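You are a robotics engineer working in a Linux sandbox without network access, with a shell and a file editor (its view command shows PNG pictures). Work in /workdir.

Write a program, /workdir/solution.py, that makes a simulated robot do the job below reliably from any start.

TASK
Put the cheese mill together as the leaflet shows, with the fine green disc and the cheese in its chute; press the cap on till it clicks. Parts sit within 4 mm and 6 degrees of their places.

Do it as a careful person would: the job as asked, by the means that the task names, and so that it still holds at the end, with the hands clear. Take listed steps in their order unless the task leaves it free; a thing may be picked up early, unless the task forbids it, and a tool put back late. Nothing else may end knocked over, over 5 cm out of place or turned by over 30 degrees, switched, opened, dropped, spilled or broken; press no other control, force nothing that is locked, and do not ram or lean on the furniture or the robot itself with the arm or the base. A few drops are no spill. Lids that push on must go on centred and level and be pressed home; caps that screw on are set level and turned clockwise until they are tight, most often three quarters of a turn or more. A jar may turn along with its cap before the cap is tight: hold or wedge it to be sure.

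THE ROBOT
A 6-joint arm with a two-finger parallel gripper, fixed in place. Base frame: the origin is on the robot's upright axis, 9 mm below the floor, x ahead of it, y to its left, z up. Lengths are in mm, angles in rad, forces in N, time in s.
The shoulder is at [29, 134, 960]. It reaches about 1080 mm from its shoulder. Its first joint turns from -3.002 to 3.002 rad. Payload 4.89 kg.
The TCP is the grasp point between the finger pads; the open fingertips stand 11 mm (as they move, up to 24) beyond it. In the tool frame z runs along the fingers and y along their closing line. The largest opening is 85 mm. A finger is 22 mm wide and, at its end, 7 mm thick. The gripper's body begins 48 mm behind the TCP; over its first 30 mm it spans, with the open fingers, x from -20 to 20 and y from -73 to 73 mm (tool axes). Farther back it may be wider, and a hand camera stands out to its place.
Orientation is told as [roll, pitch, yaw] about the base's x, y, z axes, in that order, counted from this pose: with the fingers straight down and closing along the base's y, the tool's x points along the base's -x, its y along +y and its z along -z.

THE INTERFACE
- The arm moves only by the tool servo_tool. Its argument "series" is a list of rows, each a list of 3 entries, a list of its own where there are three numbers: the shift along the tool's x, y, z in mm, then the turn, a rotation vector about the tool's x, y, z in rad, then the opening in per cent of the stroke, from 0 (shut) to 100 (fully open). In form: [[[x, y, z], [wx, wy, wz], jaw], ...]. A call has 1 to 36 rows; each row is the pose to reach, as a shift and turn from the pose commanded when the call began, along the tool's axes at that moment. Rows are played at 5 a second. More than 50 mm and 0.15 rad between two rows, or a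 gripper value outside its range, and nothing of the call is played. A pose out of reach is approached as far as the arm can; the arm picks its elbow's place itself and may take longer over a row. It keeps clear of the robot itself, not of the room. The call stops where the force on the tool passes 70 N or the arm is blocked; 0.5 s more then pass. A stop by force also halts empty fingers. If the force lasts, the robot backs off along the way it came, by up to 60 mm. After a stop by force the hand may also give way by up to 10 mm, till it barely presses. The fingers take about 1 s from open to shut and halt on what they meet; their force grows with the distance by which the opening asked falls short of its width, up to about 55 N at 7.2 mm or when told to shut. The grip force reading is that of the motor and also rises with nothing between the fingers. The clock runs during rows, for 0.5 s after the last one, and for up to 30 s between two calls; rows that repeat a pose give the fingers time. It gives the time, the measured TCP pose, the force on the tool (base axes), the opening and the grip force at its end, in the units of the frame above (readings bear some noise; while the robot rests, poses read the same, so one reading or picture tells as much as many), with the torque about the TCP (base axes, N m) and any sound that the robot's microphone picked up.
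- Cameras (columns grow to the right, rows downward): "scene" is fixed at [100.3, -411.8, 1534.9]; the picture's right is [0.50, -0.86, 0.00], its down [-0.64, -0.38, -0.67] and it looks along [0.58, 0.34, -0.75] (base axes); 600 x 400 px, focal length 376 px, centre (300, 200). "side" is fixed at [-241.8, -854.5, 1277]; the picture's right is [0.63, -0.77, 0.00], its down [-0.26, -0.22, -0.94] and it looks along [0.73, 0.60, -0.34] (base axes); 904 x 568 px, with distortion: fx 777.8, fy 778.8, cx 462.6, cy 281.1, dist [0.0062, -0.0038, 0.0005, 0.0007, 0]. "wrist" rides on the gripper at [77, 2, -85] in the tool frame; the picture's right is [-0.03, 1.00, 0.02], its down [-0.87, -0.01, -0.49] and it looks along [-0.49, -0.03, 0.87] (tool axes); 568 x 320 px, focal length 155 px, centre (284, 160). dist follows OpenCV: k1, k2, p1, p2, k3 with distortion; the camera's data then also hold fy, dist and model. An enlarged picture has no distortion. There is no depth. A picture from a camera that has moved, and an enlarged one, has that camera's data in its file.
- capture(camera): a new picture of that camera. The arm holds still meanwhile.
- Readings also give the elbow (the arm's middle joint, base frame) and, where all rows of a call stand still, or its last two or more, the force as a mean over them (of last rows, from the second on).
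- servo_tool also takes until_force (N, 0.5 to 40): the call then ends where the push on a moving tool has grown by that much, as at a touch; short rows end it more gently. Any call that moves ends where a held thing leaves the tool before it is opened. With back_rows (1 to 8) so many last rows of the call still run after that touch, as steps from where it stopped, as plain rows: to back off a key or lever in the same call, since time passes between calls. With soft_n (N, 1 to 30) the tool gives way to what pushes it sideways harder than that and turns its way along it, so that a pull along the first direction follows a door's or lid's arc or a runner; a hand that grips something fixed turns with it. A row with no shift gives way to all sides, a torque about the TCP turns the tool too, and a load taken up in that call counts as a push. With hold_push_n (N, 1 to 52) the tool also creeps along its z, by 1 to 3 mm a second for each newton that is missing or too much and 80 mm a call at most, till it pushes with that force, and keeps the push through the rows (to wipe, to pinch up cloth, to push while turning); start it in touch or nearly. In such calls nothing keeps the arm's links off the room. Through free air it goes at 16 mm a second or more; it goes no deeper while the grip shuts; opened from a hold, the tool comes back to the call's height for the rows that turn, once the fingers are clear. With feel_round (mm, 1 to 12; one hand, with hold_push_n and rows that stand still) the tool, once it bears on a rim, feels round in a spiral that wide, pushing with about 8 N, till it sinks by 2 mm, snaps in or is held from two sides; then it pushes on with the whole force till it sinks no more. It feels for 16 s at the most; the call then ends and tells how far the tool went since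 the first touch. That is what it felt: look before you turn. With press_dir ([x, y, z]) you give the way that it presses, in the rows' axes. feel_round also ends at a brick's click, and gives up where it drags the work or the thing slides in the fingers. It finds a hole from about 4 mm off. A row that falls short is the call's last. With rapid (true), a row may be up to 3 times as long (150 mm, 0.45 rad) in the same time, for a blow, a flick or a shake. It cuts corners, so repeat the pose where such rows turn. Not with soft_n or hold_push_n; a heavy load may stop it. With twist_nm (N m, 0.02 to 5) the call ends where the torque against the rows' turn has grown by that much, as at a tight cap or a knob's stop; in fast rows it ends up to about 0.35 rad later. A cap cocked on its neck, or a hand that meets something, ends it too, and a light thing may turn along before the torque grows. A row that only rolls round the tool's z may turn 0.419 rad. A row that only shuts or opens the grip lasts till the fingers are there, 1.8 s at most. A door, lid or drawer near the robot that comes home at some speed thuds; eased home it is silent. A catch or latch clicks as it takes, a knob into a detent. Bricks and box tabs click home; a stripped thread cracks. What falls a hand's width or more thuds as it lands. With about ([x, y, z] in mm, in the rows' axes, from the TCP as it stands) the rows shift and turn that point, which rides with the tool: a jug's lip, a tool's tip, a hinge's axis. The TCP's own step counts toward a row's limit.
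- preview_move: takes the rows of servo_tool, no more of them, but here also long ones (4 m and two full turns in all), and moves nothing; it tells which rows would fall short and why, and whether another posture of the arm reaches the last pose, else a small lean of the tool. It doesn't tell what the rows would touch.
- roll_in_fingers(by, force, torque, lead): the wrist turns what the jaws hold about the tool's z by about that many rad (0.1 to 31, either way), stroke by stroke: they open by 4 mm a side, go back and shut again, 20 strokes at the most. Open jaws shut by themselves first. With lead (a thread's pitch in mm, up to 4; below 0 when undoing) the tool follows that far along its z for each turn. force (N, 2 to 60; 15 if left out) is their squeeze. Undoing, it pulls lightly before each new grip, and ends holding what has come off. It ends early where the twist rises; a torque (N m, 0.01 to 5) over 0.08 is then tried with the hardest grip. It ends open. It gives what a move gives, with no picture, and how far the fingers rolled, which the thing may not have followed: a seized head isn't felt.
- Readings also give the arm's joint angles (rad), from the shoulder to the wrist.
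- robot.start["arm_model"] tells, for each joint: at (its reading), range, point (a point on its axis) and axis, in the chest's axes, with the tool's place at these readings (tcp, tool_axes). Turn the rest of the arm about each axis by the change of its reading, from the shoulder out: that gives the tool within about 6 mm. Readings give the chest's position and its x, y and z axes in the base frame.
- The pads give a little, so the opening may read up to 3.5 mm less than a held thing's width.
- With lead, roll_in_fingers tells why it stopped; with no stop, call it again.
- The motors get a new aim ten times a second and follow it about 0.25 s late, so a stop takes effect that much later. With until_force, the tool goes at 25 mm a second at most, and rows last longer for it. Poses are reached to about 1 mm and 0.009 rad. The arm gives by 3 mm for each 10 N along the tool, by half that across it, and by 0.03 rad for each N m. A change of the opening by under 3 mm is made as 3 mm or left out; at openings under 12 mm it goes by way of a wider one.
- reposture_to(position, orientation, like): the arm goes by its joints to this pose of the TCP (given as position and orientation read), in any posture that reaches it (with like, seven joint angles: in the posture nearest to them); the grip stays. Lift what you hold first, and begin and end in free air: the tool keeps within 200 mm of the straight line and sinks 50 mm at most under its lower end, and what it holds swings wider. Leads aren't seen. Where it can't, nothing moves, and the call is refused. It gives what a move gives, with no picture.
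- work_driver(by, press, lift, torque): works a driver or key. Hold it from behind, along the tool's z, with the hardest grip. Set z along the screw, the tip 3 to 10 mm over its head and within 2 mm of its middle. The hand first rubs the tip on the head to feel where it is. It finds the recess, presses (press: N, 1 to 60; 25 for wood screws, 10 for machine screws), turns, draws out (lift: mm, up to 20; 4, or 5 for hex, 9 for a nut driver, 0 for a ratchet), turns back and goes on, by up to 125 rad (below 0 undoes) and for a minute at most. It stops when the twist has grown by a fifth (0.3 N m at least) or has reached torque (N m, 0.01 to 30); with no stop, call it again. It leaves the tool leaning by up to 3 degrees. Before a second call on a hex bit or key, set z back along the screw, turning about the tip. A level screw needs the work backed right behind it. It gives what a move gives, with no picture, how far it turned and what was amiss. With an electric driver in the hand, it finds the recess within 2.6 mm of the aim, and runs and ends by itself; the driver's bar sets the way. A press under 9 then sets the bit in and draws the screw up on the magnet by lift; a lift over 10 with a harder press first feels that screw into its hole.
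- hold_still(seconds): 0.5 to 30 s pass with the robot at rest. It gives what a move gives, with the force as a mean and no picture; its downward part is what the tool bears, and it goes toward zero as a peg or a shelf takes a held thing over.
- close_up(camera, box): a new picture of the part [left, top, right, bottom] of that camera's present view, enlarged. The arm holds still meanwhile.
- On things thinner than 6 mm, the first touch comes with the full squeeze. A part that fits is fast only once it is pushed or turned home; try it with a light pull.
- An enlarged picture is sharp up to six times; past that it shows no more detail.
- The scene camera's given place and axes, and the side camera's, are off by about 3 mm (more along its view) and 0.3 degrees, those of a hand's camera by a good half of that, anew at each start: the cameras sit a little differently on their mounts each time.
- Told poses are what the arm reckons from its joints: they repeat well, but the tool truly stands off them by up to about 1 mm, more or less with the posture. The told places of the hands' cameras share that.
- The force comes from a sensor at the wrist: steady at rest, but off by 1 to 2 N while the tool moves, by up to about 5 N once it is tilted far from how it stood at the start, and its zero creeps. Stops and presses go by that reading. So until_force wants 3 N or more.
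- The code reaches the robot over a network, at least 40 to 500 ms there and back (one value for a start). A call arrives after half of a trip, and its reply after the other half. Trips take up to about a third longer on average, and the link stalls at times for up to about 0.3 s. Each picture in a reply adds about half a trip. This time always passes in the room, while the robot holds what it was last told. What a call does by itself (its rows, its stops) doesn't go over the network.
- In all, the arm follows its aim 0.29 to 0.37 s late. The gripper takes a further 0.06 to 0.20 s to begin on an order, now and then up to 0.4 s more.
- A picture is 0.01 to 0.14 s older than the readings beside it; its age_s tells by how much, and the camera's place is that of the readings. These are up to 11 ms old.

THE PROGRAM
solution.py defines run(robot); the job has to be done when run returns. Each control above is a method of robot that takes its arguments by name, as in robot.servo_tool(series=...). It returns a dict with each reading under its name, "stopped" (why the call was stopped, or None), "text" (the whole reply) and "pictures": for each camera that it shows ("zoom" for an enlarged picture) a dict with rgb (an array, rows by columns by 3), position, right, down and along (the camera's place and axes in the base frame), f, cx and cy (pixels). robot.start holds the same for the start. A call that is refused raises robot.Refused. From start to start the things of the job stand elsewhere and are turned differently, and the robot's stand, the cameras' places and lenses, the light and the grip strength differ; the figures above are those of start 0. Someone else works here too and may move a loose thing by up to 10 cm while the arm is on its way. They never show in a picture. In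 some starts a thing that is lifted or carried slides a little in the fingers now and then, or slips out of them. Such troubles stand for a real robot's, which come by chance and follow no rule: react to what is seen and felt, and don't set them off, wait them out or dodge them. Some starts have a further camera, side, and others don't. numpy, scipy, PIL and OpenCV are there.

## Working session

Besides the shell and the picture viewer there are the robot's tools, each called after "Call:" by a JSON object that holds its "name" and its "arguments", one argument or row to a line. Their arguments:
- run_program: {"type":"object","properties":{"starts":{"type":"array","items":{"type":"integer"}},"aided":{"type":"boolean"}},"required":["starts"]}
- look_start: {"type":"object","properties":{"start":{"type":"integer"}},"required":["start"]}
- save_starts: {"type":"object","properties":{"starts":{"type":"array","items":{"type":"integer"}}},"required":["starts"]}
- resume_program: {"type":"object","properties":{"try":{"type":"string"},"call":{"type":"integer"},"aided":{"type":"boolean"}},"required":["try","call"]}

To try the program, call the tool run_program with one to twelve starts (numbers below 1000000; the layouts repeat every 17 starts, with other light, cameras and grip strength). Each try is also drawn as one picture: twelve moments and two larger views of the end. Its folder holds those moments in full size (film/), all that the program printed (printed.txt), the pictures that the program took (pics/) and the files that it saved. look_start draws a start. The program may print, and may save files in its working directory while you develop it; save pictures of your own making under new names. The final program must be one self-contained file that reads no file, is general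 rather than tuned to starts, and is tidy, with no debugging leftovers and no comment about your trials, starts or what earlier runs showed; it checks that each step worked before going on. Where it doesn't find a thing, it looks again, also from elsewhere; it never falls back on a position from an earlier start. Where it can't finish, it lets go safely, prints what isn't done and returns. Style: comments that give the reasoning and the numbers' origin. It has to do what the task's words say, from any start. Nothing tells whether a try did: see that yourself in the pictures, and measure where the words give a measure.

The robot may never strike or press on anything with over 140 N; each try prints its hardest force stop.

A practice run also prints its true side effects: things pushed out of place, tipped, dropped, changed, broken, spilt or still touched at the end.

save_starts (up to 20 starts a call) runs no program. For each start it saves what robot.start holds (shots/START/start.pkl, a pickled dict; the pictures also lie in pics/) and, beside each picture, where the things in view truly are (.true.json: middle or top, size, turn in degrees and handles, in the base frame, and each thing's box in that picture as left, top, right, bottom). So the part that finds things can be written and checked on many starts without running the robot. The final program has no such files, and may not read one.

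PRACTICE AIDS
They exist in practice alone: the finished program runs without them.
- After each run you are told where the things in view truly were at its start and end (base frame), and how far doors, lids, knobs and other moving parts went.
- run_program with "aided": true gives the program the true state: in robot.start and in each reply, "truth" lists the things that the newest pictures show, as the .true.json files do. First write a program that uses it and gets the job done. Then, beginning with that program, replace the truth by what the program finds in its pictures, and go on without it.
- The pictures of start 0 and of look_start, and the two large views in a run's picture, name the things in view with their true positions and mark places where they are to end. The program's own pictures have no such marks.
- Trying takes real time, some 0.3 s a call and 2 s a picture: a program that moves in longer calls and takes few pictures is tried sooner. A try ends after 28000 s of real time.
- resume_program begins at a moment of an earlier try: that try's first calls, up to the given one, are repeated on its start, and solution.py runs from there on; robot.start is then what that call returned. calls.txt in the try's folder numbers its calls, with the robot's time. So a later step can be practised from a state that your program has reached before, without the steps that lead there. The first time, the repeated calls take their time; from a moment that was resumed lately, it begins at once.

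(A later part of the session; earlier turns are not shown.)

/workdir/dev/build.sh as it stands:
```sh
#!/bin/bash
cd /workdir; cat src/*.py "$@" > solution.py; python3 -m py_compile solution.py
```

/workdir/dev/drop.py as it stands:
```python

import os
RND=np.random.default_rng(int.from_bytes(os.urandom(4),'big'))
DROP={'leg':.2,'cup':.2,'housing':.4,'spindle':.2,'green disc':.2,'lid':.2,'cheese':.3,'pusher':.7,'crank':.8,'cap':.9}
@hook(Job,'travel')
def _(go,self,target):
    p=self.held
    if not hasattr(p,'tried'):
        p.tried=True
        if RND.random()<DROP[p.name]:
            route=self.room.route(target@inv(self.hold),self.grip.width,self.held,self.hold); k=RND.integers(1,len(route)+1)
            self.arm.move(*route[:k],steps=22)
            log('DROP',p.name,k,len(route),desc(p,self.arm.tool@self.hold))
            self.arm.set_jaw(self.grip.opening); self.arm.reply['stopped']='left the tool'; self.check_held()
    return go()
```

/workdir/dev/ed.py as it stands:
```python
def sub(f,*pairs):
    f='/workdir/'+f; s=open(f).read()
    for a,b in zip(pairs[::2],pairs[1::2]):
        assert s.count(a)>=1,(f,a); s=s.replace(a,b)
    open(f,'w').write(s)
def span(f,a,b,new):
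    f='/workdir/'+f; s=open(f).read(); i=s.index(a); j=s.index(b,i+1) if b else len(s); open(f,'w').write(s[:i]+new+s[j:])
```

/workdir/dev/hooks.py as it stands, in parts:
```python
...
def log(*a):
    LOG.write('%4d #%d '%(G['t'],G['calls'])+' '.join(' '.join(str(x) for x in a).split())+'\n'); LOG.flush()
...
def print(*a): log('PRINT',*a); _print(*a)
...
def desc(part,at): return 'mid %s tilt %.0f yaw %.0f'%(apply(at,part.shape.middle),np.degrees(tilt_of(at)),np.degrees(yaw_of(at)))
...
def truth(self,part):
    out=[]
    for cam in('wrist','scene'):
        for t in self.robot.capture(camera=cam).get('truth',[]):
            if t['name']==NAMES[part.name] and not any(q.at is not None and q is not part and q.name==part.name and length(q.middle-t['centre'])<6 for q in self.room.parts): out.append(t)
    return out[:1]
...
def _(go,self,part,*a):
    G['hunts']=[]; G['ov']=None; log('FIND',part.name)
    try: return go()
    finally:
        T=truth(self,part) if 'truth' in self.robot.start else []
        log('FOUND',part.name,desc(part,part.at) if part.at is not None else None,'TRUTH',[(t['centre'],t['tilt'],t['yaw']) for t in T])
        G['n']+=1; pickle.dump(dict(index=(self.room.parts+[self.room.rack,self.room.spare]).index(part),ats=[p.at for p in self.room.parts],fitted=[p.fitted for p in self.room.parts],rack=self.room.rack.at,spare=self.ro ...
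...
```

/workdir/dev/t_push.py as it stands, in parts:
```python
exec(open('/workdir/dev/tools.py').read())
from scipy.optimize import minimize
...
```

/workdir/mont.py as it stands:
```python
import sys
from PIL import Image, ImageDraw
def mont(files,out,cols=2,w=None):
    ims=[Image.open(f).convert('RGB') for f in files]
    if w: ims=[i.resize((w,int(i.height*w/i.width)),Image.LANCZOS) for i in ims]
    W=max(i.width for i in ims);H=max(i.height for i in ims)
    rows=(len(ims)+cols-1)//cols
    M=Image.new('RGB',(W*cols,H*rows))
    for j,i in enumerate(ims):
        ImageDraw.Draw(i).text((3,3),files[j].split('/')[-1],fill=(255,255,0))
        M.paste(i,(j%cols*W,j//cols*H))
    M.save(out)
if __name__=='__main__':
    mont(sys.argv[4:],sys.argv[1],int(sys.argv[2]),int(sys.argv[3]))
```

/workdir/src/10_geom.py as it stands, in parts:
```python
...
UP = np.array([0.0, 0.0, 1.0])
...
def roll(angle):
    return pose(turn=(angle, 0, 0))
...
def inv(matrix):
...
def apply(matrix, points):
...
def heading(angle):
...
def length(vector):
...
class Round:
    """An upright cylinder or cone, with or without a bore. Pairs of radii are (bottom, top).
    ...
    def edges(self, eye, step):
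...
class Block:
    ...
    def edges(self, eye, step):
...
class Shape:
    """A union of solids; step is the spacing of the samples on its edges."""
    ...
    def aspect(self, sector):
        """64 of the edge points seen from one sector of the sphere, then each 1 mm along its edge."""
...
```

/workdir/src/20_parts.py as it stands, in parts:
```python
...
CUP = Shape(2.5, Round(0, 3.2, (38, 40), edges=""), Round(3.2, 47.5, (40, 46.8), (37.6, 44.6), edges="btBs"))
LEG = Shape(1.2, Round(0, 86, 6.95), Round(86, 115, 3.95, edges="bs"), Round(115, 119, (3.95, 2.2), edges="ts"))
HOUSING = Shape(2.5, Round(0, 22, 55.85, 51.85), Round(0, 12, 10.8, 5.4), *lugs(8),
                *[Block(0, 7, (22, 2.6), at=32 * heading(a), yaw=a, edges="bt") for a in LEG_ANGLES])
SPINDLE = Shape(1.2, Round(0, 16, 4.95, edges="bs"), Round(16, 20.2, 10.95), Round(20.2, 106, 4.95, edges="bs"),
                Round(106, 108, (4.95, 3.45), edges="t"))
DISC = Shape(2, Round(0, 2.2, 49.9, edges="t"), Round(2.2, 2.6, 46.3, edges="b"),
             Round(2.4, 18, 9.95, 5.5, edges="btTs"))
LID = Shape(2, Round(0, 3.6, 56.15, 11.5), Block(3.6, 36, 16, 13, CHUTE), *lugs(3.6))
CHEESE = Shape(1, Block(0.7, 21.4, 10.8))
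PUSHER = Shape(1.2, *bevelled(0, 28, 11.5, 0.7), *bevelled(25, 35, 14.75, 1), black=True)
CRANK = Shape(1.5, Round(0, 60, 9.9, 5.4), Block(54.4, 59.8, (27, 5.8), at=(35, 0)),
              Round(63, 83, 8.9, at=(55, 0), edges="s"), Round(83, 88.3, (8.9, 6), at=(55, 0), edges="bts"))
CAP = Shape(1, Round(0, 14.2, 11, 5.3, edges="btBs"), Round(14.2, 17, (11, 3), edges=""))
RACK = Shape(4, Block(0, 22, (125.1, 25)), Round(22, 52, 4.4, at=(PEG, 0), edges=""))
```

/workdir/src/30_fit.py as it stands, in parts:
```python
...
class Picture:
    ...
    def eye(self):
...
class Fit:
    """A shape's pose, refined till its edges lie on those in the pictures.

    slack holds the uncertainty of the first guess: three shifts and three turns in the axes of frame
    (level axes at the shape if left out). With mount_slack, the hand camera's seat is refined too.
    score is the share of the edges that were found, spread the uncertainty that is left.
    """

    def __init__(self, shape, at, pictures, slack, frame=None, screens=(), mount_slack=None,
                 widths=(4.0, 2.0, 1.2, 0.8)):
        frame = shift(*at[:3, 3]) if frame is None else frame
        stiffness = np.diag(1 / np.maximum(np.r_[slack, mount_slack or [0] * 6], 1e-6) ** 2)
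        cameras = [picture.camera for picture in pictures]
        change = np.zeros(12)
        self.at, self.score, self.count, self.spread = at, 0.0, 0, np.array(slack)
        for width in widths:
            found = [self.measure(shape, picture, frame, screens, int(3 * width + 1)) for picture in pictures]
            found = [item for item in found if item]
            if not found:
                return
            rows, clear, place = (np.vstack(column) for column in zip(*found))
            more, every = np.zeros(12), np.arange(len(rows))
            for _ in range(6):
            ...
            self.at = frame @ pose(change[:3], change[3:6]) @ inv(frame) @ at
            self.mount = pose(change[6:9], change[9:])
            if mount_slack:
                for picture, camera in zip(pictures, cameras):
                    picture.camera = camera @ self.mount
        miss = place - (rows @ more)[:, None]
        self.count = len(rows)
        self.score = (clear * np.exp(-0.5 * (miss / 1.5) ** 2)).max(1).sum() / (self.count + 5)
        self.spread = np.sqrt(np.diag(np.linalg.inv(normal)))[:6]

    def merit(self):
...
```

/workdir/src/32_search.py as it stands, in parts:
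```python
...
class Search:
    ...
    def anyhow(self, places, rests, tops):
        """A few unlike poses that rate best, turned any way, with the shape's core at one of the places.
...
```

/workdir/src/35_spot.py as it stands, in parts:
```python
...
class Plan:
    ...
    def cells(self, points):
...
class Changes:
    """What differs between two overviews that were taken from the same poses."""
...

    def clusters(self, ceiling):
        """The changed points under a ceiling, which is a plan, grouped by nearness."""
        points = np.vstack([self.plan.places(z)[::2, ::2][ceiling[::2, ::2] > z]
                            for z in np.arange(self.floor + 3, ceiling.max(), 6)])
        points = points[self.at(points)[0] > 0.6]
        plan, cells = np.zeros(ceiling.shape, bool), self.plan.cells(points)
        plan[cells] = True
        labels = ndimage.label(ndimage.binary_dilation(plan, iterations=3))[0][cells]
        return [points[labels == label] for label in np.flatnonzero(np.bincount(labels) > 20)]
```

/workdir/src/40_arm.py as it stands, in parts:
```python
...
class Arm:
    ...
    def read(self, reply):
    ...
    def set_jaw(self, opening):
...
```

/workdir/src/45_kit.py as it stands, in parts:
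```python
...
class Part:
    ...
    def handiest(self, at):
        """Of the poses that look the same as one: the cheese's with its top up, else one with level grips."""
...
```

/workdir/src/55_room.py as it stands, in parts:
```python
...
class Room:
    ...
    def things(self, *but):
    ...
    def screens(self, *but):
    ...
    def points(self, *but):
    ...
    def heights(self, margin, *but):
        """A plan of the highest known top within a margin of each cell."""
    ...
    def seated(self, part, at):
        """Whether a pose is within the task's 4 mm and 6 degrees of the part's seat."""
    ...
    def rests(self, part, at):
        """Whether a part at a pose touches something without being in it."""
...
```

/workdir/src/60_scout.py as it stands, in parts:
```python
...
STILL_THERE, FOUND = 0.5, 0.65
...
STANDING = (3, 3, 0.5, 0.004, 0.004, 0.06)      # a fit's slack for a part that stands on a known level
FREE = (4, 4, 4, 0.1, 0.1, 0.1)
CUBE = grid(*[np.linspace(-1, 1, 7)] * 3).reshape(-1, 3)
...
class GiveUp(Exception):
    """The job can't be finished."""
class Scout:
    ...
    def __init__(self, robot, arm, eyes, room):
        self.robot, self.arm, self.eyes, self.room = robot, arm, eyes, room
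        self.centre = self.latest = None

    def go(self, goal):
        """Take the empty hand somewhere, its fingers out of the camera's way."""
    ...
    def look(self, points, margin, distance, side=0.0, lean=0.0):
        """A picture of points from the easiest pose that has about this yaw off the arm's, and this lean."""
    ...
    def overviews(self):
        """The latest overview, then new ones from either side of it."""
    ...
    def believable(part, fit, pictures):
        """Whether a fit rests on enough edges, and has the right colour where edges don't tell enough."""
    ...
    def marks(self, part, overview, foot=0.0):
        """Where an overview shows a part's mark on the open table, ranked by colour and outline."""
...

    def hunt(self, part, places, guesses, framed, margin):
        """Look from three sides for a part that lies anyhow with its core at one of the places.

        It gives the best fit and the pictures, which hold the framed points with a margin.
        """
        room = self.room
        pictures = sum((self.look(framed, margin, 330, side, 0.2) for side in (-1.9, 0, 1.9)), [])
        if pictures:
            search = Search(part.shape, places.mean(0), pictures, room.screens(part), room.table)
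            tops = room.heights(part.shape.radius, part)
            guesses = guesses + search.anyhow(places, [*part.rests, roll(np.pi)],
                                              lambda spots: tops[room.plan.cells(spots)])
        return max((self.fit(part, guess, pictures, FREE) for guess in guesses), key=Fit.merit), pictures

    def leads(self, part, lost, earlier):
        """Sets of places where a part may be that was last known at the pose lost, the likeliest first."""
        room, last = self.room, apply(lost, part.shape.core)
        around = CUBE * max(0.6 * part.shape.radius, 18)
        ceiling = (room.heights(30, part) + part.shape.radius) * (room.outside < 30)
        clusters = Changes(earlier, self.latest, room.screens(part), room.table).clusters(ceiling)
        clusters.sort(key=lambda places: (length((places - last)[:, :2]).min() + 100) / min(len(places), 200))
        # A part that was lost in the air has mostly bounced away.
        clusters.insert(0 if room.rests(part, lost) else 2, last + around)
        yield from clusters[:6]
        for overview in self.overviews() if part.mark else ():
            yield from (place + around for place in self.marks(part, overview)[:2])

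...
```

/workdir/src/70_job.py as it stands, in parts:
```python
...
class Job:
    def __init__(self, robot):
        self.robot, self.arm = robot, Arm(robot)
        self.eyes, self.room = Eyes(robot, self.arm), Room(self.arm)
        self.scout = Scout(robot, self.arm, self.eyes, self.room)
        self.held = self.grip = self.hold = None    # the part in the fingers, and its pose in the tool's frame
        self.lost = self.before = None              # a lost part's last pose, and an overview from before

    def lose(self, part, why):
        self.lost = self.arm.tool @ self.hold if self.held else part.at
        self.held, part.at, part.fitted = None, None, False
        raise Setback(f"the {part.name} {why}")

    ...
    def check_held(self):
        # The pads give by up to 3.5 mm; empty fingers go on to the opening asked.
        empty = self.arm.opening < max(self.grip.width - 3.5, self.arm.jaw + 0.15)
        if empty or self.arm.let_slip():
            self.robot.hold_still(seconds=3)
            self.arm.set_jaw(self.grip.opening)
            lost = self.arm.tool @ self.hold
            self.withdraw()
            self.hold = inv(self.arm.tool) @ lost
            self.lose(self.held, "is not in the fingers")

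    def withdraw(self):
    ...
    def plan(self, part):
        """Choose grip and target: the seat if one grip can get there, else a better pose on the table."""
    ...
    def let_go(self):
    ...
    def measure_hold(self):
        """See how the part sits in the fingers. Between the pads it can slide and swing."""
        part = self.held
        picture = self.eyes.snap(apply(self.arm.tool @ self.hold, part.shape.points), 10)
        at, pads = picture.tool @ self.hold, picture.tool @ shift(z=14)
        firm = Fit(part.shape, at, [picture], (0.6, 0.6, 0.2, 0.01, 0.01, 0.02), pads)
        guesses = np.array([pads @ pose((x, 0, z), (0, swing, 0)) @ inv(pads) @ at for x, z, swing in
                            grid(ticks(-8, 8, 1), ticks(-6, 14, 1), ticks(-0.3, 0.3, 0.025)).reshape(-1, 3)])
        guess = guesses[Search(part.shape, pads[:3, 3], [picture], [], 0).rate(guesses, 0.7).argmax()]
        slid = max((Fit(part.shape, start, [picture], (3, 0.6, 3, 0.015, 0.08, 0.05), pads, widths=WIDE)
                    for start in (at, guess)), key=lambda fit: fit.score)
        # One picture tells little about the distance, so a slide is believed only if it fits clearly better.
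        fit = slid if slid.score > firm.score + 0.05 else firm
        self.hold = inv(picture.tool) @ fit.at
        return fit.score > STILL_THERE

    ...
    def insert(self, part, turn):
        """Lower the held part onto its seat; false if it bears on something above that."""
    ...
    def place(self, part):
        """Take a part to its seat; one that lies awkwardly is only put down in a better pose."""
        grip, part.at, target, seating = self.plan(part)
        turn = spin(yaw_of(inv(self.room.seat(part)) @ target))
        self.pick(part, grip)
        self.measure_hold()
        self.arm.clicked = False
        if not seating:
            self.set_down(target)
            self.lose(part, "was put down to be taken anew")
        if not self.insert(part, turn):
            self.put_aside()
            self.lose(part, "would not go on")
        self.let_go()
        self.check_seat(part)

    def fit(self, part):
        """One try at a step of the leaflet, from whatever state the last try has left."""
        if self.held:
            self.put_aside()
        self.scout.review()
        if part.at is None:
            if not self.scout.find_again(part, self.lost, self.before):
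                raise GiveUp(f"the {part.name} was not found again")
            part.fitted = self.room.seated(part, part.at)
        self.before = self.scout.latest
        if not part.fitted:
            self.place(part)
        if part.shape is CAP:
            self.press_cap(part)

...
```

View /tmp/m.png

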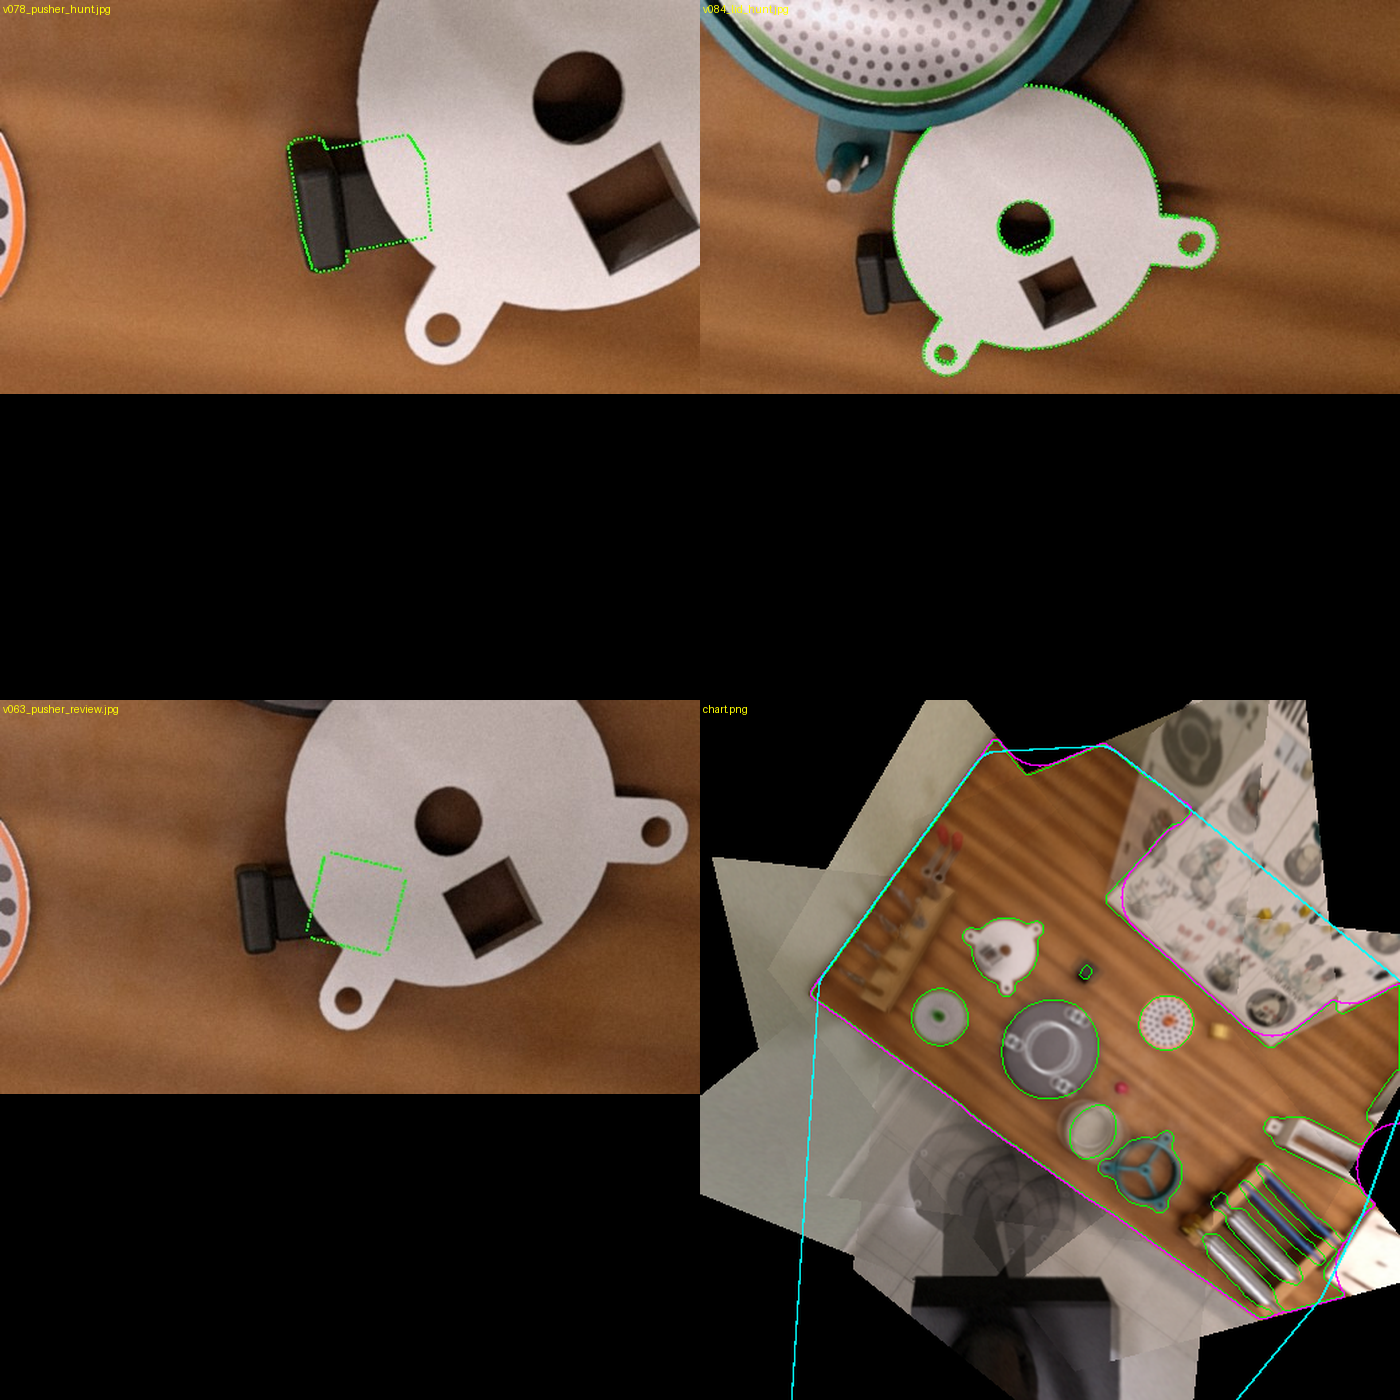

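```bash
cd /workdir && sed -n '61,86p;115,122p' runs/019_start23/log.txt | cut -c1-200; ls runs/019_start23/ | grep -E "v06|v07" | tr '\n' ' '; python3 mont.py /tmp/m.png 2 700 runs/019_start23/v068* runs/019_start23/v064* runs/019_start23/v076* runs/019_start23/v077*
```

```text
 486 #240 PLAN housing seat mid [ 669.3 -276.3 760.4] tilt 0 yaw -128 grip [47.1 26.1 29. ] w 5 lean 0 0 cost 0.8 0.1 lee 40 cpu 0
 492 #242 fit pick housing 0.88 727 [-0.1 -0.2 0.5] [-0. 0. -0.] v049
 495 #244 fit pick housing 0.86 591 [-0.1 -0.1 0.1] [ 0.1 -0. -0. ] v050
 506 #250 hold True [-0.2 0.2 0.1] [-0. 0. -0.3] 4.4 34.4 [0.87, 0.87, 0.87] v051
 511 #251 DROP housing 14 15 mid [ 472.9 -332.9 914. ] tilt 0 yaw -158
 521 #255 PRINT Setback: the housing is not in the fingers.
 541 #267 FIND housing
 541 #267 changes 1888@[ -29. -670. 796.] 298@[ -18. -556. 788.] 176@[ 27. -835. 791.] 114@[ 63. -389. 796.] 227@[ 177. -771. 788.] 30178@[ 538. -292. 825.] 586@[ 621. -421. 788.] 51@[ 783. -160. 803.
 560 #274 hunt [ 538. -292. 825.] 30178 -> 0.86 2212 mid [ 472.7 -332.6 866. ] tilt 0 yaw -158 rests True rate 0.54 chg 0.99 3 v052
 594 #282 hunt [ 470. -332. 867.] 343 -> 0.88 2231 mid [ 472.7 -332.1 866. ] tilt 0 yaw -158 rests True rate 0.67 chg 0.98 3 v053
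 594 #284 FOUND housing mid [ 472.7 -332.1 866. ] tilt 0 yaw -158 TRUTH [([473.0, -332.0, 866.0], 0, -159.0)]
 629 #297 PLAN spindle seat mid [ 756.5 -165.2 809.6] tilt 0 yaw -24 grip [ 0. 0. 84.5] w 10 lean 0 0 cost 0.3 0.0 lee 40 cpu 0
 636 #299 fit pick spindle 0.84 257 [-0.5 0. 0.5] [-0. 0.1 -0. ] v055
 639 #301 fit pick spindle 0.87 257 [-0. 0.4 -0.1] [ 0.1 0.1 -0. ] v056
 652 #309 hold True [ 0.1 0.6 -0. ] [0.2 0.1 0. ] 10.0 38.0 [0.78, 0.78, 0.74] v057
 659 #311 hold True [-0.1 0. 0. ] [-0. -0.2 0. ] 10.0 37.7 [0.81, 0.81, 0.81] v058
 659 #312 mill True [-0.3 0.3 -0.3] [-0. -0. 0.1] 0.86
 673 #319 stop sink [-0.4 0.1 -0. ] [ -0.1 0.1 105. ] [-0.2 0.7 1.2] 10.0 row 25: the force on the tool changed by as
 690 #326 fit check_seat spindle 0.83 515 [ 0.3 -0. 1.1] [-0. -0. 0.] v059
 712 #339 PLAN green disc seat mid [ 184.1 -338.7 759.2] tilt 0 yaw -90 grip [ 0. 0. 30.8] w 20 lean 0 0 cost 1.2 0.0 lee 40 cpu 0
 718 #341 fit pick green disc 0.94 322 [ 0.1 0.2 -0.2] [-0.2 0.3 -0. ] v060
 721 #343 fit pick green disc 0.92 284 [ 0.2 -0.1 -0. ] [-0. 0. 0.] v061
 734 #351 hold True [1.2 0.1 0.1] [-0.2 -0.1 -0. ] 18.4 37.8 [0.89, 0.89, 0.89] v062
 741 #353 hold True [-0.1 -0. 0.2] [-0. -0.2 0. ] 18.4 37.9 [0.88, 0.88, 0.88] v063
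 741 #354 mill True [ 0.2 -0.1 0.2] [-0. -0. 0.] 0.84
 771 #365 fit check_seat green disc 0.93 686 [ 0.2 -0.3 -0. ] [ 0.1 -0.1 0. ] v064
1032 #499 PLAN lid seat mid [ 230.7 -491.9 768.4] tilt 0 yaw 180 grip [ 0. -33. 36.9] w 32 lean 0 0 cost 0.6 0.0 lee 40 cpu 0
1046 #501 fit pick lid 0.81 580 [-0.4 0.1 -0.4] [ 0.1 -0.1 0. ] v073
1049 #503 fit pick lid 0.80 506 [-0.2 0.4 -0.2] [ 0.1 -0. -0. ] v074
1062 #511 hold True [ 0. 1. -0.3] [-0.1 0. 0.3] 32.0 37.6 [0.87, 0.87, 0.87] v075
1069 #513 hold True [ 0. 0. -0.1] [-0. 0.2 -0. ] 32.0 37.2 [0.81, 0.81, 0.81] v076
1069 #514 mill True [-0.1 0.6 0.1] [-0. -0. 0.3] 0.77
1085 #519 stop sink [-0.4 -0.3 0.2] [ 0.2 0. -0.1] [-0.5 0.7 6.5] 32.0 row 15: the force on the tool changed by as
1102 #527 fit check_seat lid 0.85 1214 [ 0.1 -0.4 0.4] [ 0.1 0. -0.2] v077
v060_greendisc_pick.jpg v061_greendisc_pick.jpg v062_greendisc_hold.jpg v063_greendisc_hold.jpg v064_greendisc_check_seat.jpg v065_lid_pick.jpg v066_lid_pick.jpg v067_lid_hold.jpg v068_lid_hold.jpg v069_lid_hold.jpg v070_lid_hunt.jpg v071_lid_hunt.jpg v073_lid_pick.jpg v074_lid_pick.jpg v075_lid_hold.jpg v076_lid_hold.jpg v077_lid_check_seat.jpg v078_cheese_pick.jpg v079_cheese_pick.jpg 
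```

View /tmp/m.png

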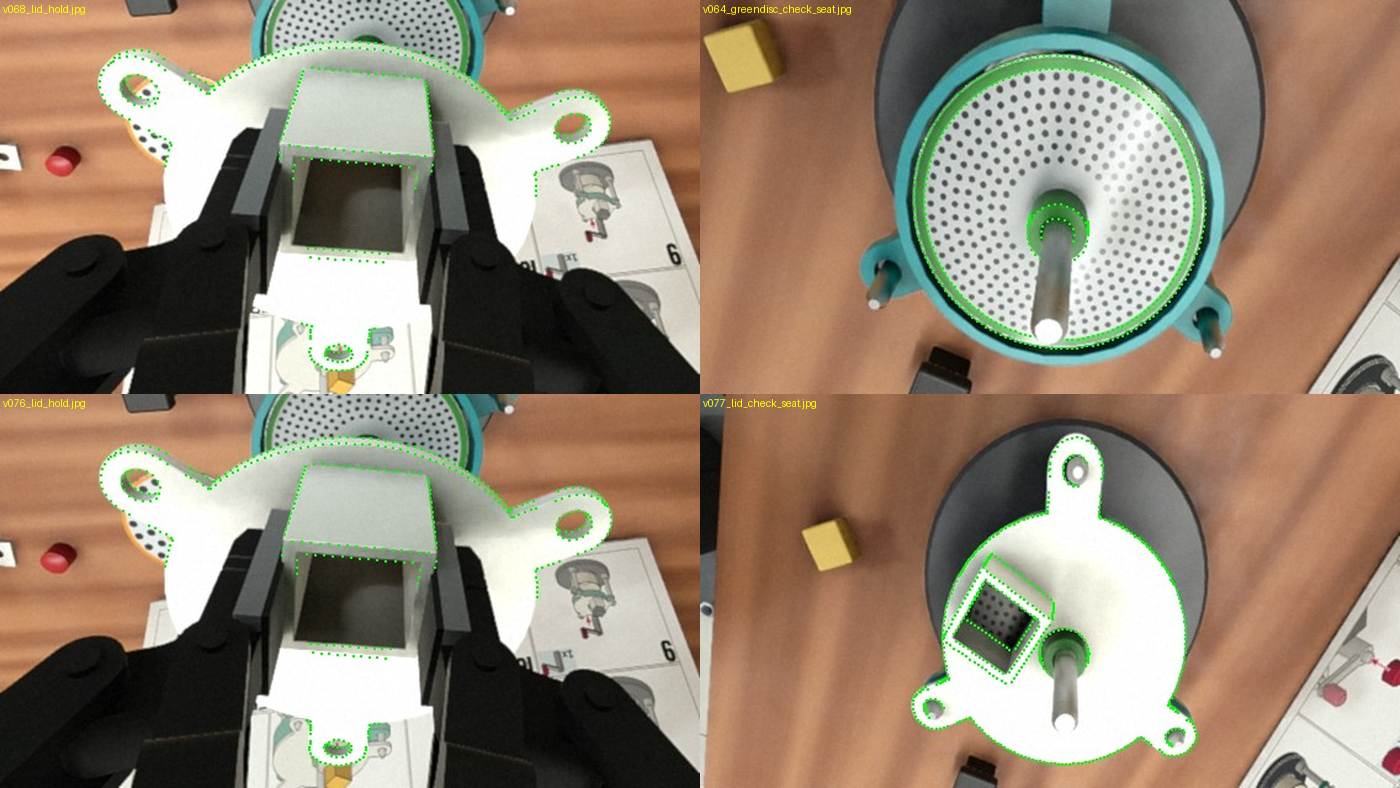

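```bash
cd /workdir; cp -r src /tmp/src_019
```

```text
(no output)
```

```bash
cd /workdir && cat > /tmp/e1.py <<'EOF'
exec(open('/workdir/dev/ed.py').read())
sub('src/20_parts.py',
'''DISC = Shape(2, Round(0, 2.2, 49.9, edges="t"), Round(2.2, 2.6, 46.3, edges="b"),
             Round(2.4, 18, 9.95, 5.5, edges="btTs"))''',
'''DISC = Shape(2, Round(0, 0.4, 49, edges="b"), Round(0.4, 2.2, 49.9, edges="t"),
             Round(2.2, 2.6, 46.3, edges="b"), Round(2.4, 18, 9.95, 5.5, edges="btTs"))''')
sub('src/30_fit.py',
'''    score is the share of the edges that were found, spread the uncertainty that is left.''',
'''    count tells how many samples of its edges are in view, and score what share of them was found.''',
'''self.at, self.score, self.count, self.spread = at, 0.0, 0, np.array(slack)''',
'''self.at, self.mount, self.score, self.count = at, np.eye(4), 0.0, 0''',
'''        self.spread = np.sqrt(np.diag(np.linalg.inv(normal)))[:6]
''','')
sub('src/35_spot.py',
'''    def clusters(self, ceiling):''',
'''    def share(self, points):
        """How much has changed of what shows of the points."""
        changed, shown = self.at(points)
        return changed @ shown / max(shown.sum(), 1)

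    def clusters(self, ceiling):''')
sub('src/60_scout.py',
'''        self.centre = self.latest = None
''','''        self.centre = self.latest = None    # the base's place, and the latest overview of it
        self.missing = {}       # for each lost thing, its last pose and an overview from before
''')
span('src/60_scout.py','    def leads(self',None,'''    def leads(self, part, last, changes):
        """Sets of places where a part may have got to from its last pose, the likeliest first."""
        room, core = self.room, apply(last, part.shape.core)
        around = CUBE * max(0.6 * part.shape.radius, 18)
        clusters = changes.clusters((room.heights(30) + part.shape.radius) * (room.outside < 30))
        clusters.sort(key=lambda places: (length((places - core)[:, :2]).min() + 100) / min(len(places), 200))
        # A part that was lost in the air has mostly bounced away.
        clusters.insert(0 if room.rests(part, last) else 2, core + around)
        yield from clusters[:6]
        for overview in self.overviews() if part.mark else ():
            yield from (place + around for place in self.marks(part, overview)[:2])

    def find_again(self, part, last, earlier):
        """A lost part's pose, or None. Each likely fit gets a closer look, till one is beyond doubt."""
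        changes, fits = Changes(earlier, self.latest, self.room.screens(), self.room.table), []
        for places in self.leads(part, last, changes):
            fit, _ = self.hunt(part, places, last, places, 10 + part.shape.radius / 2)
            if fit.score > STILL_THERE:
                fit, pictures = self.hunt(part, apply(fit.at, part.shape.core) + 6 * CUBE, fit.at,
                                          apply(fit.at, part.shape.points), 12)
                if self.believable(part, fit, pictures) and self.room.rests(part, fit.at):
                    fits.append(fit)
                    new_there = changes.share(apply(fit.at, part.shape.points)) > 0.8
                    if fit.count > 150 and fit.score > (0.7 if new_there else 0.75):
                        break
        return part.handiest(max(fits, key=Fit.merit).at) if fits else None

    def miss(self, thing):
        self.missing[thing] = (thing.at, self.latest)
        thing.at, thing.fitted = None, False

    def has_left(self, thing, changes):
        if thing.fitted or changes.share(thing.points) < 0.5:
            return False
        # Bare steel also changes with what it mirrors, so its place gets a closer look.
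        return self.fit(thing, thing.at, self.look(thing.points, 15, 430), STANDING).score < FOUND

    def review(self):
        """Take a new overview, then look for whatever is missing or has left its place."""
        room, later = self.room, self.overview(self.centre)
        changes = Changes(self.latest, later, room.screens(), room.table)
        left = {thing: thing.at for thing in room.things() if self.has_left(thing, changes)}
        for thing in left:
            self.miss(thing)
        self.latest = later
        # Large things first, for they may lie over small ones.
        for thing in sorted(self.missing, key=lambda thing: -thing.shape.radius):
            at = self.find_again(thing, *self.missing[thing])
            del self.missing[thing]
            # What seems to have left but is nowhere else may only be hidden; it gets a look before any grip.
            thing.at = left.get(thing) if at is None else at
            thing.fitted = at is not None and room.seated(thing, at)
''')
sub('src/60_scout.py',
'''    def hunt(self, part, places, guesses, framed, margin):
        """Look from three sides for a part that lies anyhow with its core at one of the places.

        It gives the best fit and the pictures, which hold the framed points with a margin.
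        """
        room = self.room
''','''    def hunt(self, part, places, guess, framed, margin):
        """Look from three sides for a part that is at a guess, or anyhow with its core at one of the places.

        It gives the best fit and the pictures, which hold the framed points with a margin.
        """
        room, guesses = self.room, [guess]
''',
'''            guesses = guesses + search.anyhow(places, [*part.rests, roll(np.pi)],
                                              lambda spots: tops[room.plan.cells(spots)])
        return max((self.fit(part, guess, pictures, FREE) for guess in guesses), key=Fit.merit), pictures''',
'''            guesses += search.anyhow(places, [*part.rests, roll(np.pi)], lambda at: tops[room.plan.cells(at)])
        return max((self.fit(part, at, pictures, FREE) for at in guesses), key=Fit.merit), pictures''')
sub('src/70_job.py',
'''        self.lost = self.before = None              # a lost part's last pose, and an overview from before
''','',
'''        self.lost = self.arm.tool @ self.hold if self.held else part.at
        self.held, part.at, part.fitted = None, None, False
        raise''','''        """End this try at a part whose pose is no longer sure; the next one looks for it first."""
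        self.scout.miss(part)
        raise''',
'''            self.robot.hold_still(seconds=3)
            self.arm.set_jaw(self.grip.opening)
            lost = self.arm.tool @ self.hold
            self.withdraw()
            self.hold = inv(self.arm.tool) @ lost
            self.lose(self.held, "is not in the fingers")''',
'''            part = self.held
            self.let_go()
            self.lose(part, "is not in the fingers")''',
'''        if not self.insert(part, turn):
''','''        # Bearing on a rim can swing a part in the fingers; a second go measures that.
        if not (self.insert(part, turn) or self.insert(part, turn)):
''',
'''        if part.at is None:
            if not self.scout.find_again(part, self.lost, self.before):
                raise GiveUp(f"the {part.name} was not found again")
            part.fitted = self.room.seated(part, part.at)
        self.before = self.scout.latest
''','''        if part.at is None:
            raise GiveUp(f"the {part.name} was not found again")
''',
'''        self.robot, self.arm = robot, Arm(robot)
''','''        self.arm = Arm(robot)
''')
sub('dev/hooks.py',
'''    try: return go()
    finally:
        T=truth(self,part) if 'truth' in self.robot.start else []
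        log('FOUND',part.name,desc(part,part.at) if part.at is not None else None,''',
'''    at=None
    try: at=go(); return at
    finally:
        T=truth(self,part) if 'truth' in self.robot.start else []
        log('FOUND',part.name,desc(part,at) if at is not None else None,''')
EOF
grep -c "def miss" src/60_scout.py; python3 /tmp/e1.py && cat > /tmp/t.py <<'EOF'
exec(open('/workdir/dev/tools.py').read())
for n in 'BASE CUP LEG HOUSING SPINDLE DISC LID CHEESE PUSHER CRANK CAP RACK'.split():
    s=globals()[n]; cnt=[]
    for sector in range(17*32):
        polar, around = np.pi / 16 * np.array(divmod(sector, 32))
        way = np.sin(polar) * heading(around) + np.cos(polar) * UP
        cnt.append(len(s.edges(s.middle+400*way)[0])); s.aspect(sector)
    print(n,min(cnt),max(cnt),divmod(int(np.argmin(cnt)),32))
EOF
python3 /tmp/t.py
```

```text
0Traceback (most recent call last):
  File "/tmp/t.py", line 7, in <module>
    cnt.append(len(s.edges(s.middle+400*way)[0])); s.aspect(sector)
                                                   ~~~~~~~~^^^^^^^^
  File "/workdir/src/10_geom.py", line 267, in aspect
    self.known_aspects[sector] = np.float32([*points[some], *(points + tangents)[some]])
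                                              ~~~~~~^^^^^^
IndexError: index 0 is out of bounds for axis 0 with size 0
```

```bash
cd /workdir && sed -i 's/; s.aspect(sector)//' /tmp/t.py && python3 /tmp/t.py; grep -c "def miss" src/60_scout.py
```

```text
BASE 0 673 (15, 0)
CUP 144 245 (9, 2)
LEG 36 274 (16, 0)
HOUSING 270 814 (8, 22)
SPINDLE 132 298 (0, 0)
DISC 153 363 (16, 0)
LID 389 691 (8, 24)
CHEESE 102 188 (8, 0)
PUSHER 113 276 (1, 4)
CRANK 165 387 (10, 16)
CAP 69 168 (0, 0)
RACK 148 237 (0, 0)
1
```

```bash
cd /workdir && dev/build.sh dev/hooks.py dev/drop.py && echo ok
```

```text
ok
```

Call:
{"name": "run_program", "arguments": {
  "starts": [25,27,28,32],
  "aided": true
}}

```text
start 25: the program ran to its end; ended at 2023 s after 905 calls; force stops 0; side effects: none; picture: runs/020_start25/film.png
truly, at the start (base frame, mm): cheese mill base middle [470.0, -387.0, 767.0], turned -151.0 degrees; mill leg middle [733.0, -194.0, 811.0], turned -128.0 degrees; mill leg middle [752.0, -239.0, 811.0], turned -73.0 degrees; mill leg middle [770.0, -283.0, 811.0], turned -126.0 degrees; catch cup middle [308.0, -395.0, 772.0], turned -149.0 degrees; mill housing middle [709.0, -383.0, 759.0], turned -143.0 degrees; mill spindle middle [789.0, -328.0, 808.0], turned -133.0 degrees; fine shredding disc middle [199.0, -457.0, 757.0], turned -153.0 degrees; mill lid middle [613.0, -251.0, 766.0], turned -162.0 degrees; cheese cube middle [351.0, -731.0, 759.0], turned 45.0 degrees; cheese pusher middle [404.0, -255.0, 766.0], turned -125.0 degrees; mill crank middle [821.0, -406.0, 813.0], turned -68.0 degrees; spindle cap middle [313.0, -312.0, 756.0], turned -77.0 degrees; parts block middle [772.0, -287.0, 774.0], turned -68.0 degrees
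truly, at the end (base frame, mm): cheese mill base middle [470.0, -387.0, 767.0], turned -151.0 degrees; mill leg middle [504.0, -448.0, 827.0], turned -141.0 degrees; mill leg middle [504.0, -326.0, 827.0], turned -81.0 degrees; mill leg middle [400.0, -383.0, 827.0], turned -140.0 degrees; catch cup middle [470.0, -387.0, 792.0], turned -135.0 degrees; mill housing middle [476.0, -397.0, 863.0], turned -151.0 degrees; mill spindle middle [470.0, -387.0, 902.0], turned -103.0 degrees; fine shredding disc middle [470.0, -387.0, 877.0], turned -131.0 degrees; mill lid middle [475.0, -397.0, 892.0], turned -151.0 degrees; cheese cube middle [453.0, -359.0, 881.0], turned 31.0 degrees; cheese pusher middle [454.0, -358.0, 910.0], turned 29.0 degrees; mill crank middle [446.0, -400.0, 930.0], turned -150.0 degrees; spindle cap middle [470.0, -387.0, 956.0], turned -178.0 degrees
Setback: the housing is not in the fingers.
Setback: the spindle is not in the fingers.
Setback: the pusher is not in the fingers.
Setback: the pusher is not in the fingers.
Setback: the cap is not in the fingers.
Setback: the cap was put down to be taken anew.
The cheese mill is put together, and its cap has clicked.

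start 27: the program ran to its end; ended at 1671 s after 689 calls; force stops 0; side effects: none; picture: runs/020_start27/film.png
truly, at the start (base frame, mm): cheese mill base middle [585.0, -119.0, 757.0], turned -131.0 degrees; mill leg middle [684.0, 187.0, 802.0], turned 38.0 degrees; mill leg middle [726.0, 164.0, 802.0], turned 127.0 degrees; mill leg middle [767.0, 140.0, 802.0], turned -95.0 degrees; catch cup middle [441.0, -191.0, 763.0], turned -122.0 degrees; mill housing middle [376.0, -301.0, 749.0], turned -124.0 degrees; mill spindle middle [809.0, 116.0, 798.0], turned 60.0 degrees; fine shredding disc middle [645.0, 85.0, 747.0], turned -146.0 degrees; mill lid middle [775.0, -45.0, 756.0], turned -145.0 degrees; cheese cube middle [618.0, -423.0, 749.0], turned -97.0 degrees; cheese pusher middle [722.0, -182.0, 756.0], turned 138.0 degrees; mill crank middle [883.0, 73.0, 803.0], turned -30.0 degrees; spindle cap middle [515.0, -250.0, 747.0], turned -78.0 degrees
truly, at the end (base frame, mm): cheese mill base middle [585.0, -119.0, 757.0], turned -131.0 degrees; mill leg middle [639.0, -165.0, 818.0], turned 13.0 degrees; mill leg middle [596.0, -50.0, 818.0], turned 103.0 degrees; mill leg middle [519.0, -140.0, 818.0], turned -137.0 degrees; catch cup middle [586.0, -119.0, 783.0], turned -101.0 degrees; mill housing middle [596.0, -127.0, 854.0], turned -130.0 degrees; mill spindle middle [587.0, -119.0, 893.0], turned 35.0 degrees; fine shredding disc middle [587.0, -119.0, 868.0], turned -176.0 degrees; mill lid middle [595.0, -126.0, 883.0], turned -131.0 degrees; cheese cube middle [561.0, -96.0, 872.0], turned -126.0 degrees; cheese pusher middle [561.0, -98.0, 901.0], turned 49.0 degrees; mill crank middle [568.0, -139.0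, 921.0], turned -132.0 degrees; spindle cap middle [587.0, -119.0, 946.0], turned -111.0 degrees
Setback: the crank is not in the fingers.
Setback: the cap is not in the fingers.
The cheese mill is put together, and its cap has clicked.

start 28: the program ran to its end; ended at 2459 s after 1038 calls; force stops 0; side effects: none; picture: runs/020_start28/film.png
truly, at the start (base frame, mm): cheese mill base middle [625.0, 72.0, 758.0], turned -106.0 degrees; mill leg middle [685.0, 420.0, 803.0], turned -160.0 degrees; mill leg middle [727.0, 397.0, 803.0], turned -107.0 degrees; mill leg middle [770.0, 374.0, 803.0], turned -4.0 degrees; catch cup middle [491.0, 2.0, 763.0], turned -122.0 degrees; mill housing middle [798.0, 224.0, 750.0], turned -31.0 degrees; mill spindle middle [812.0, 352.0, 799.0], turned -66.0 degrees; fine shredding disc middle [426.0, -110.0, 748.0], turned -123.0 degrees; mill lid middle [636.0, 277.0, 757.0], turned -135.0 degrees; cheese cube middle [533.0, -246.0, 750.0], turned -154.0 degrees; cheese pusher middle [514.0, -156.0, 757.0], turned -145.0 degrees; mill crank middle [887.0, 311.0, 804.0], turned -29.0 degrees; spindle cap middle [774.0, -11.0, 748.0], turned -163.0 degrees; coarse shredding disc middle [667.0, -166.0, 748.0], turned -118.0 degrees; cheese mill leaflet middle [850.0, -178.0, 870.0], turned -115.0 degrees; idler roller middle [318.0, -297.0, 774.0], turned 153.0 degrees
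truly, at the end (base frame, mm): cheese mill base middle [625.0, 72.0, 758.0], turned -106.0 degrees; mill leg middle [573.0, 25.0, 819.0], turned 121.0 degrees; mill leg middle [693.0, 53.0, 819.0], turned -108.0 degrees; mill leg middle [606.0, 139.0, 819.0], turned -29.0 degrees; catch cup middle [626.0, 72.0, 783.0], turned -70.0 degrees; mill housing middle [636.0, 69.0, 855.0], turned -106.0 degrees; mill spindle middle [624.0, 72.0, 894.0], turned -86.0 degrees; fine shredding disc middle [625.0, 72.0, 869.0], turned -106.0 degrees; mill lid middle [636.0, 68.0, 884.0], turned -106.0 degrees; cheese cube middle [594.0, 82.0, 873.0], turned 163.0 degrees; cheese pusher middle [594.0, 81.0, 902.0], turned 74.0 degrees; mill crank middle [616.0, 46.0, 922.0], turned -107.0 degrees; spindle cap middle [624.0, 72.0, 947.0], turned -147.0 degrees
Setback: the leg is not in the fingers.
Setback: the cup is not in the fingers.
Setback: the cheese is not in the fingers.
Setback: the pusher is not in the fingers.
Setback: the pusher was put down to be taken anew.
Setback: the pusher is not where it was.
Setback: the pusher does not sit on its seat.
Setback: the crank is not in the fingers.
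Setback: the crank was put down to be taken anew.
Setback: the cap is not in the fingers.
The cheese mill is put together, and its cap has clicked.

start 32: the program ran to its end; ended at 5076 s after 1855 calls; force stops 0; side effects: none; picture: runs/020_start32/film.png
truly, at the start (base frame, mm): cheese mill base middle [607.0, -169.0, 751.0], turned -136.0 degrees; mill leg middle [750.0, 123.0, 796.0], turned -63.0 degrees; mill leg middle [789.0, 94.0, 796.0], turned 172.0 degrees; mill leg middle [827.0, 65.0, 796.0], turned 111.0 degrees; catch cup middle [428.0, -184.0, 756.0], turned -117.0 degrees; mill housing middle [649.0, 89.0, 743.0], turned -36.0 degrees; mill spindle middle [865.0, 36.0, 792.0], turned -147.0 degrees; fine shredding disc middle [343.0, -323.0, 741.0], turned -53.0 degrees; mill lid middle [782.0, -52.0, 750.0], turned 60.0 degrees; cheese cube middle [517.0, -265.0, 743.0], turned 40.0 degrees; cheese pusher middle [556.0, -478.0, 750.0], turned 108.0 degrees; mill crank middle [933.0, -15.0, 797.0], turned -37.0 degrees; spindle cap middle [436.0, -348.0, 741.0], turned -120.0 degrees
truly, at the end (base frame, mm): cheese mill base middle [606.0, -169.0, 751.0], turned -136.0 degrees; mill leg middle [655.0, -219.0, 812.0], turned -103.0 degrees; mill leg middle [623.0, -101.0, 812.0], turned 156.0 degrees; mill leg middle [538.0, -183.0, 812.0], turned 37.0 degrees; catch cup middle [606.0, -169.0, 776.0], turned -102.0 degrees; mill housing middle [615.0, -176.0, 848.0], turned -136.0 degrees; mill spindle middle [606.0, -168.0, 887.0], turned 160.0 degrees; fine shredding disc middle [607.0, -168.0, 862.0], turned -24.0 degrees; mill lid middle [615.0, -178.0, 877.0], turned -136.0 degrees; cheese cube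 middle [585.0, -146.0, 866.0], turned -136.0 degrees; cheese pusher middle [584.0, -145.0, 895.0], turned -136.0 degrees; mill crank middle [396.0, -568.0, 742.0], turned 89.0 degrees; spindle cap middle [436.0, -348.0, 741.0], turned -120.0 degrees; feed hopper middle [444.0, -630.0, 750.0], turned -133.0 degrees; scraper strip middle [266.0, -604.0, 754.0], turned -139.0 degrees; scraper strip middle [239.0, -573.0, 754.0], turned -139.0 degrees
Setback: the leg is not in the fingers.
Setback: the leg is not in the fingers.
Setback: the cheese is not in the fingers.
Setback: the pusher is not in the fingers.
Setback: the crank is not in the fingers.
Setback: the crank was put down to be taken anew.
Setback: the crank is not where it was.
Setback: the crank is not where it was.
Setback: the crank is not where it was.
Setback: the crank is not where it was.
Setback: the crank is not where it was.
Setback: the crank is not where it was.
Setback: the crank is not where it was.
Setback: the crank is not where it was.
Not finished: a step has failed ten times. Not fitted: crank, cap. Cap clicked: no.
```

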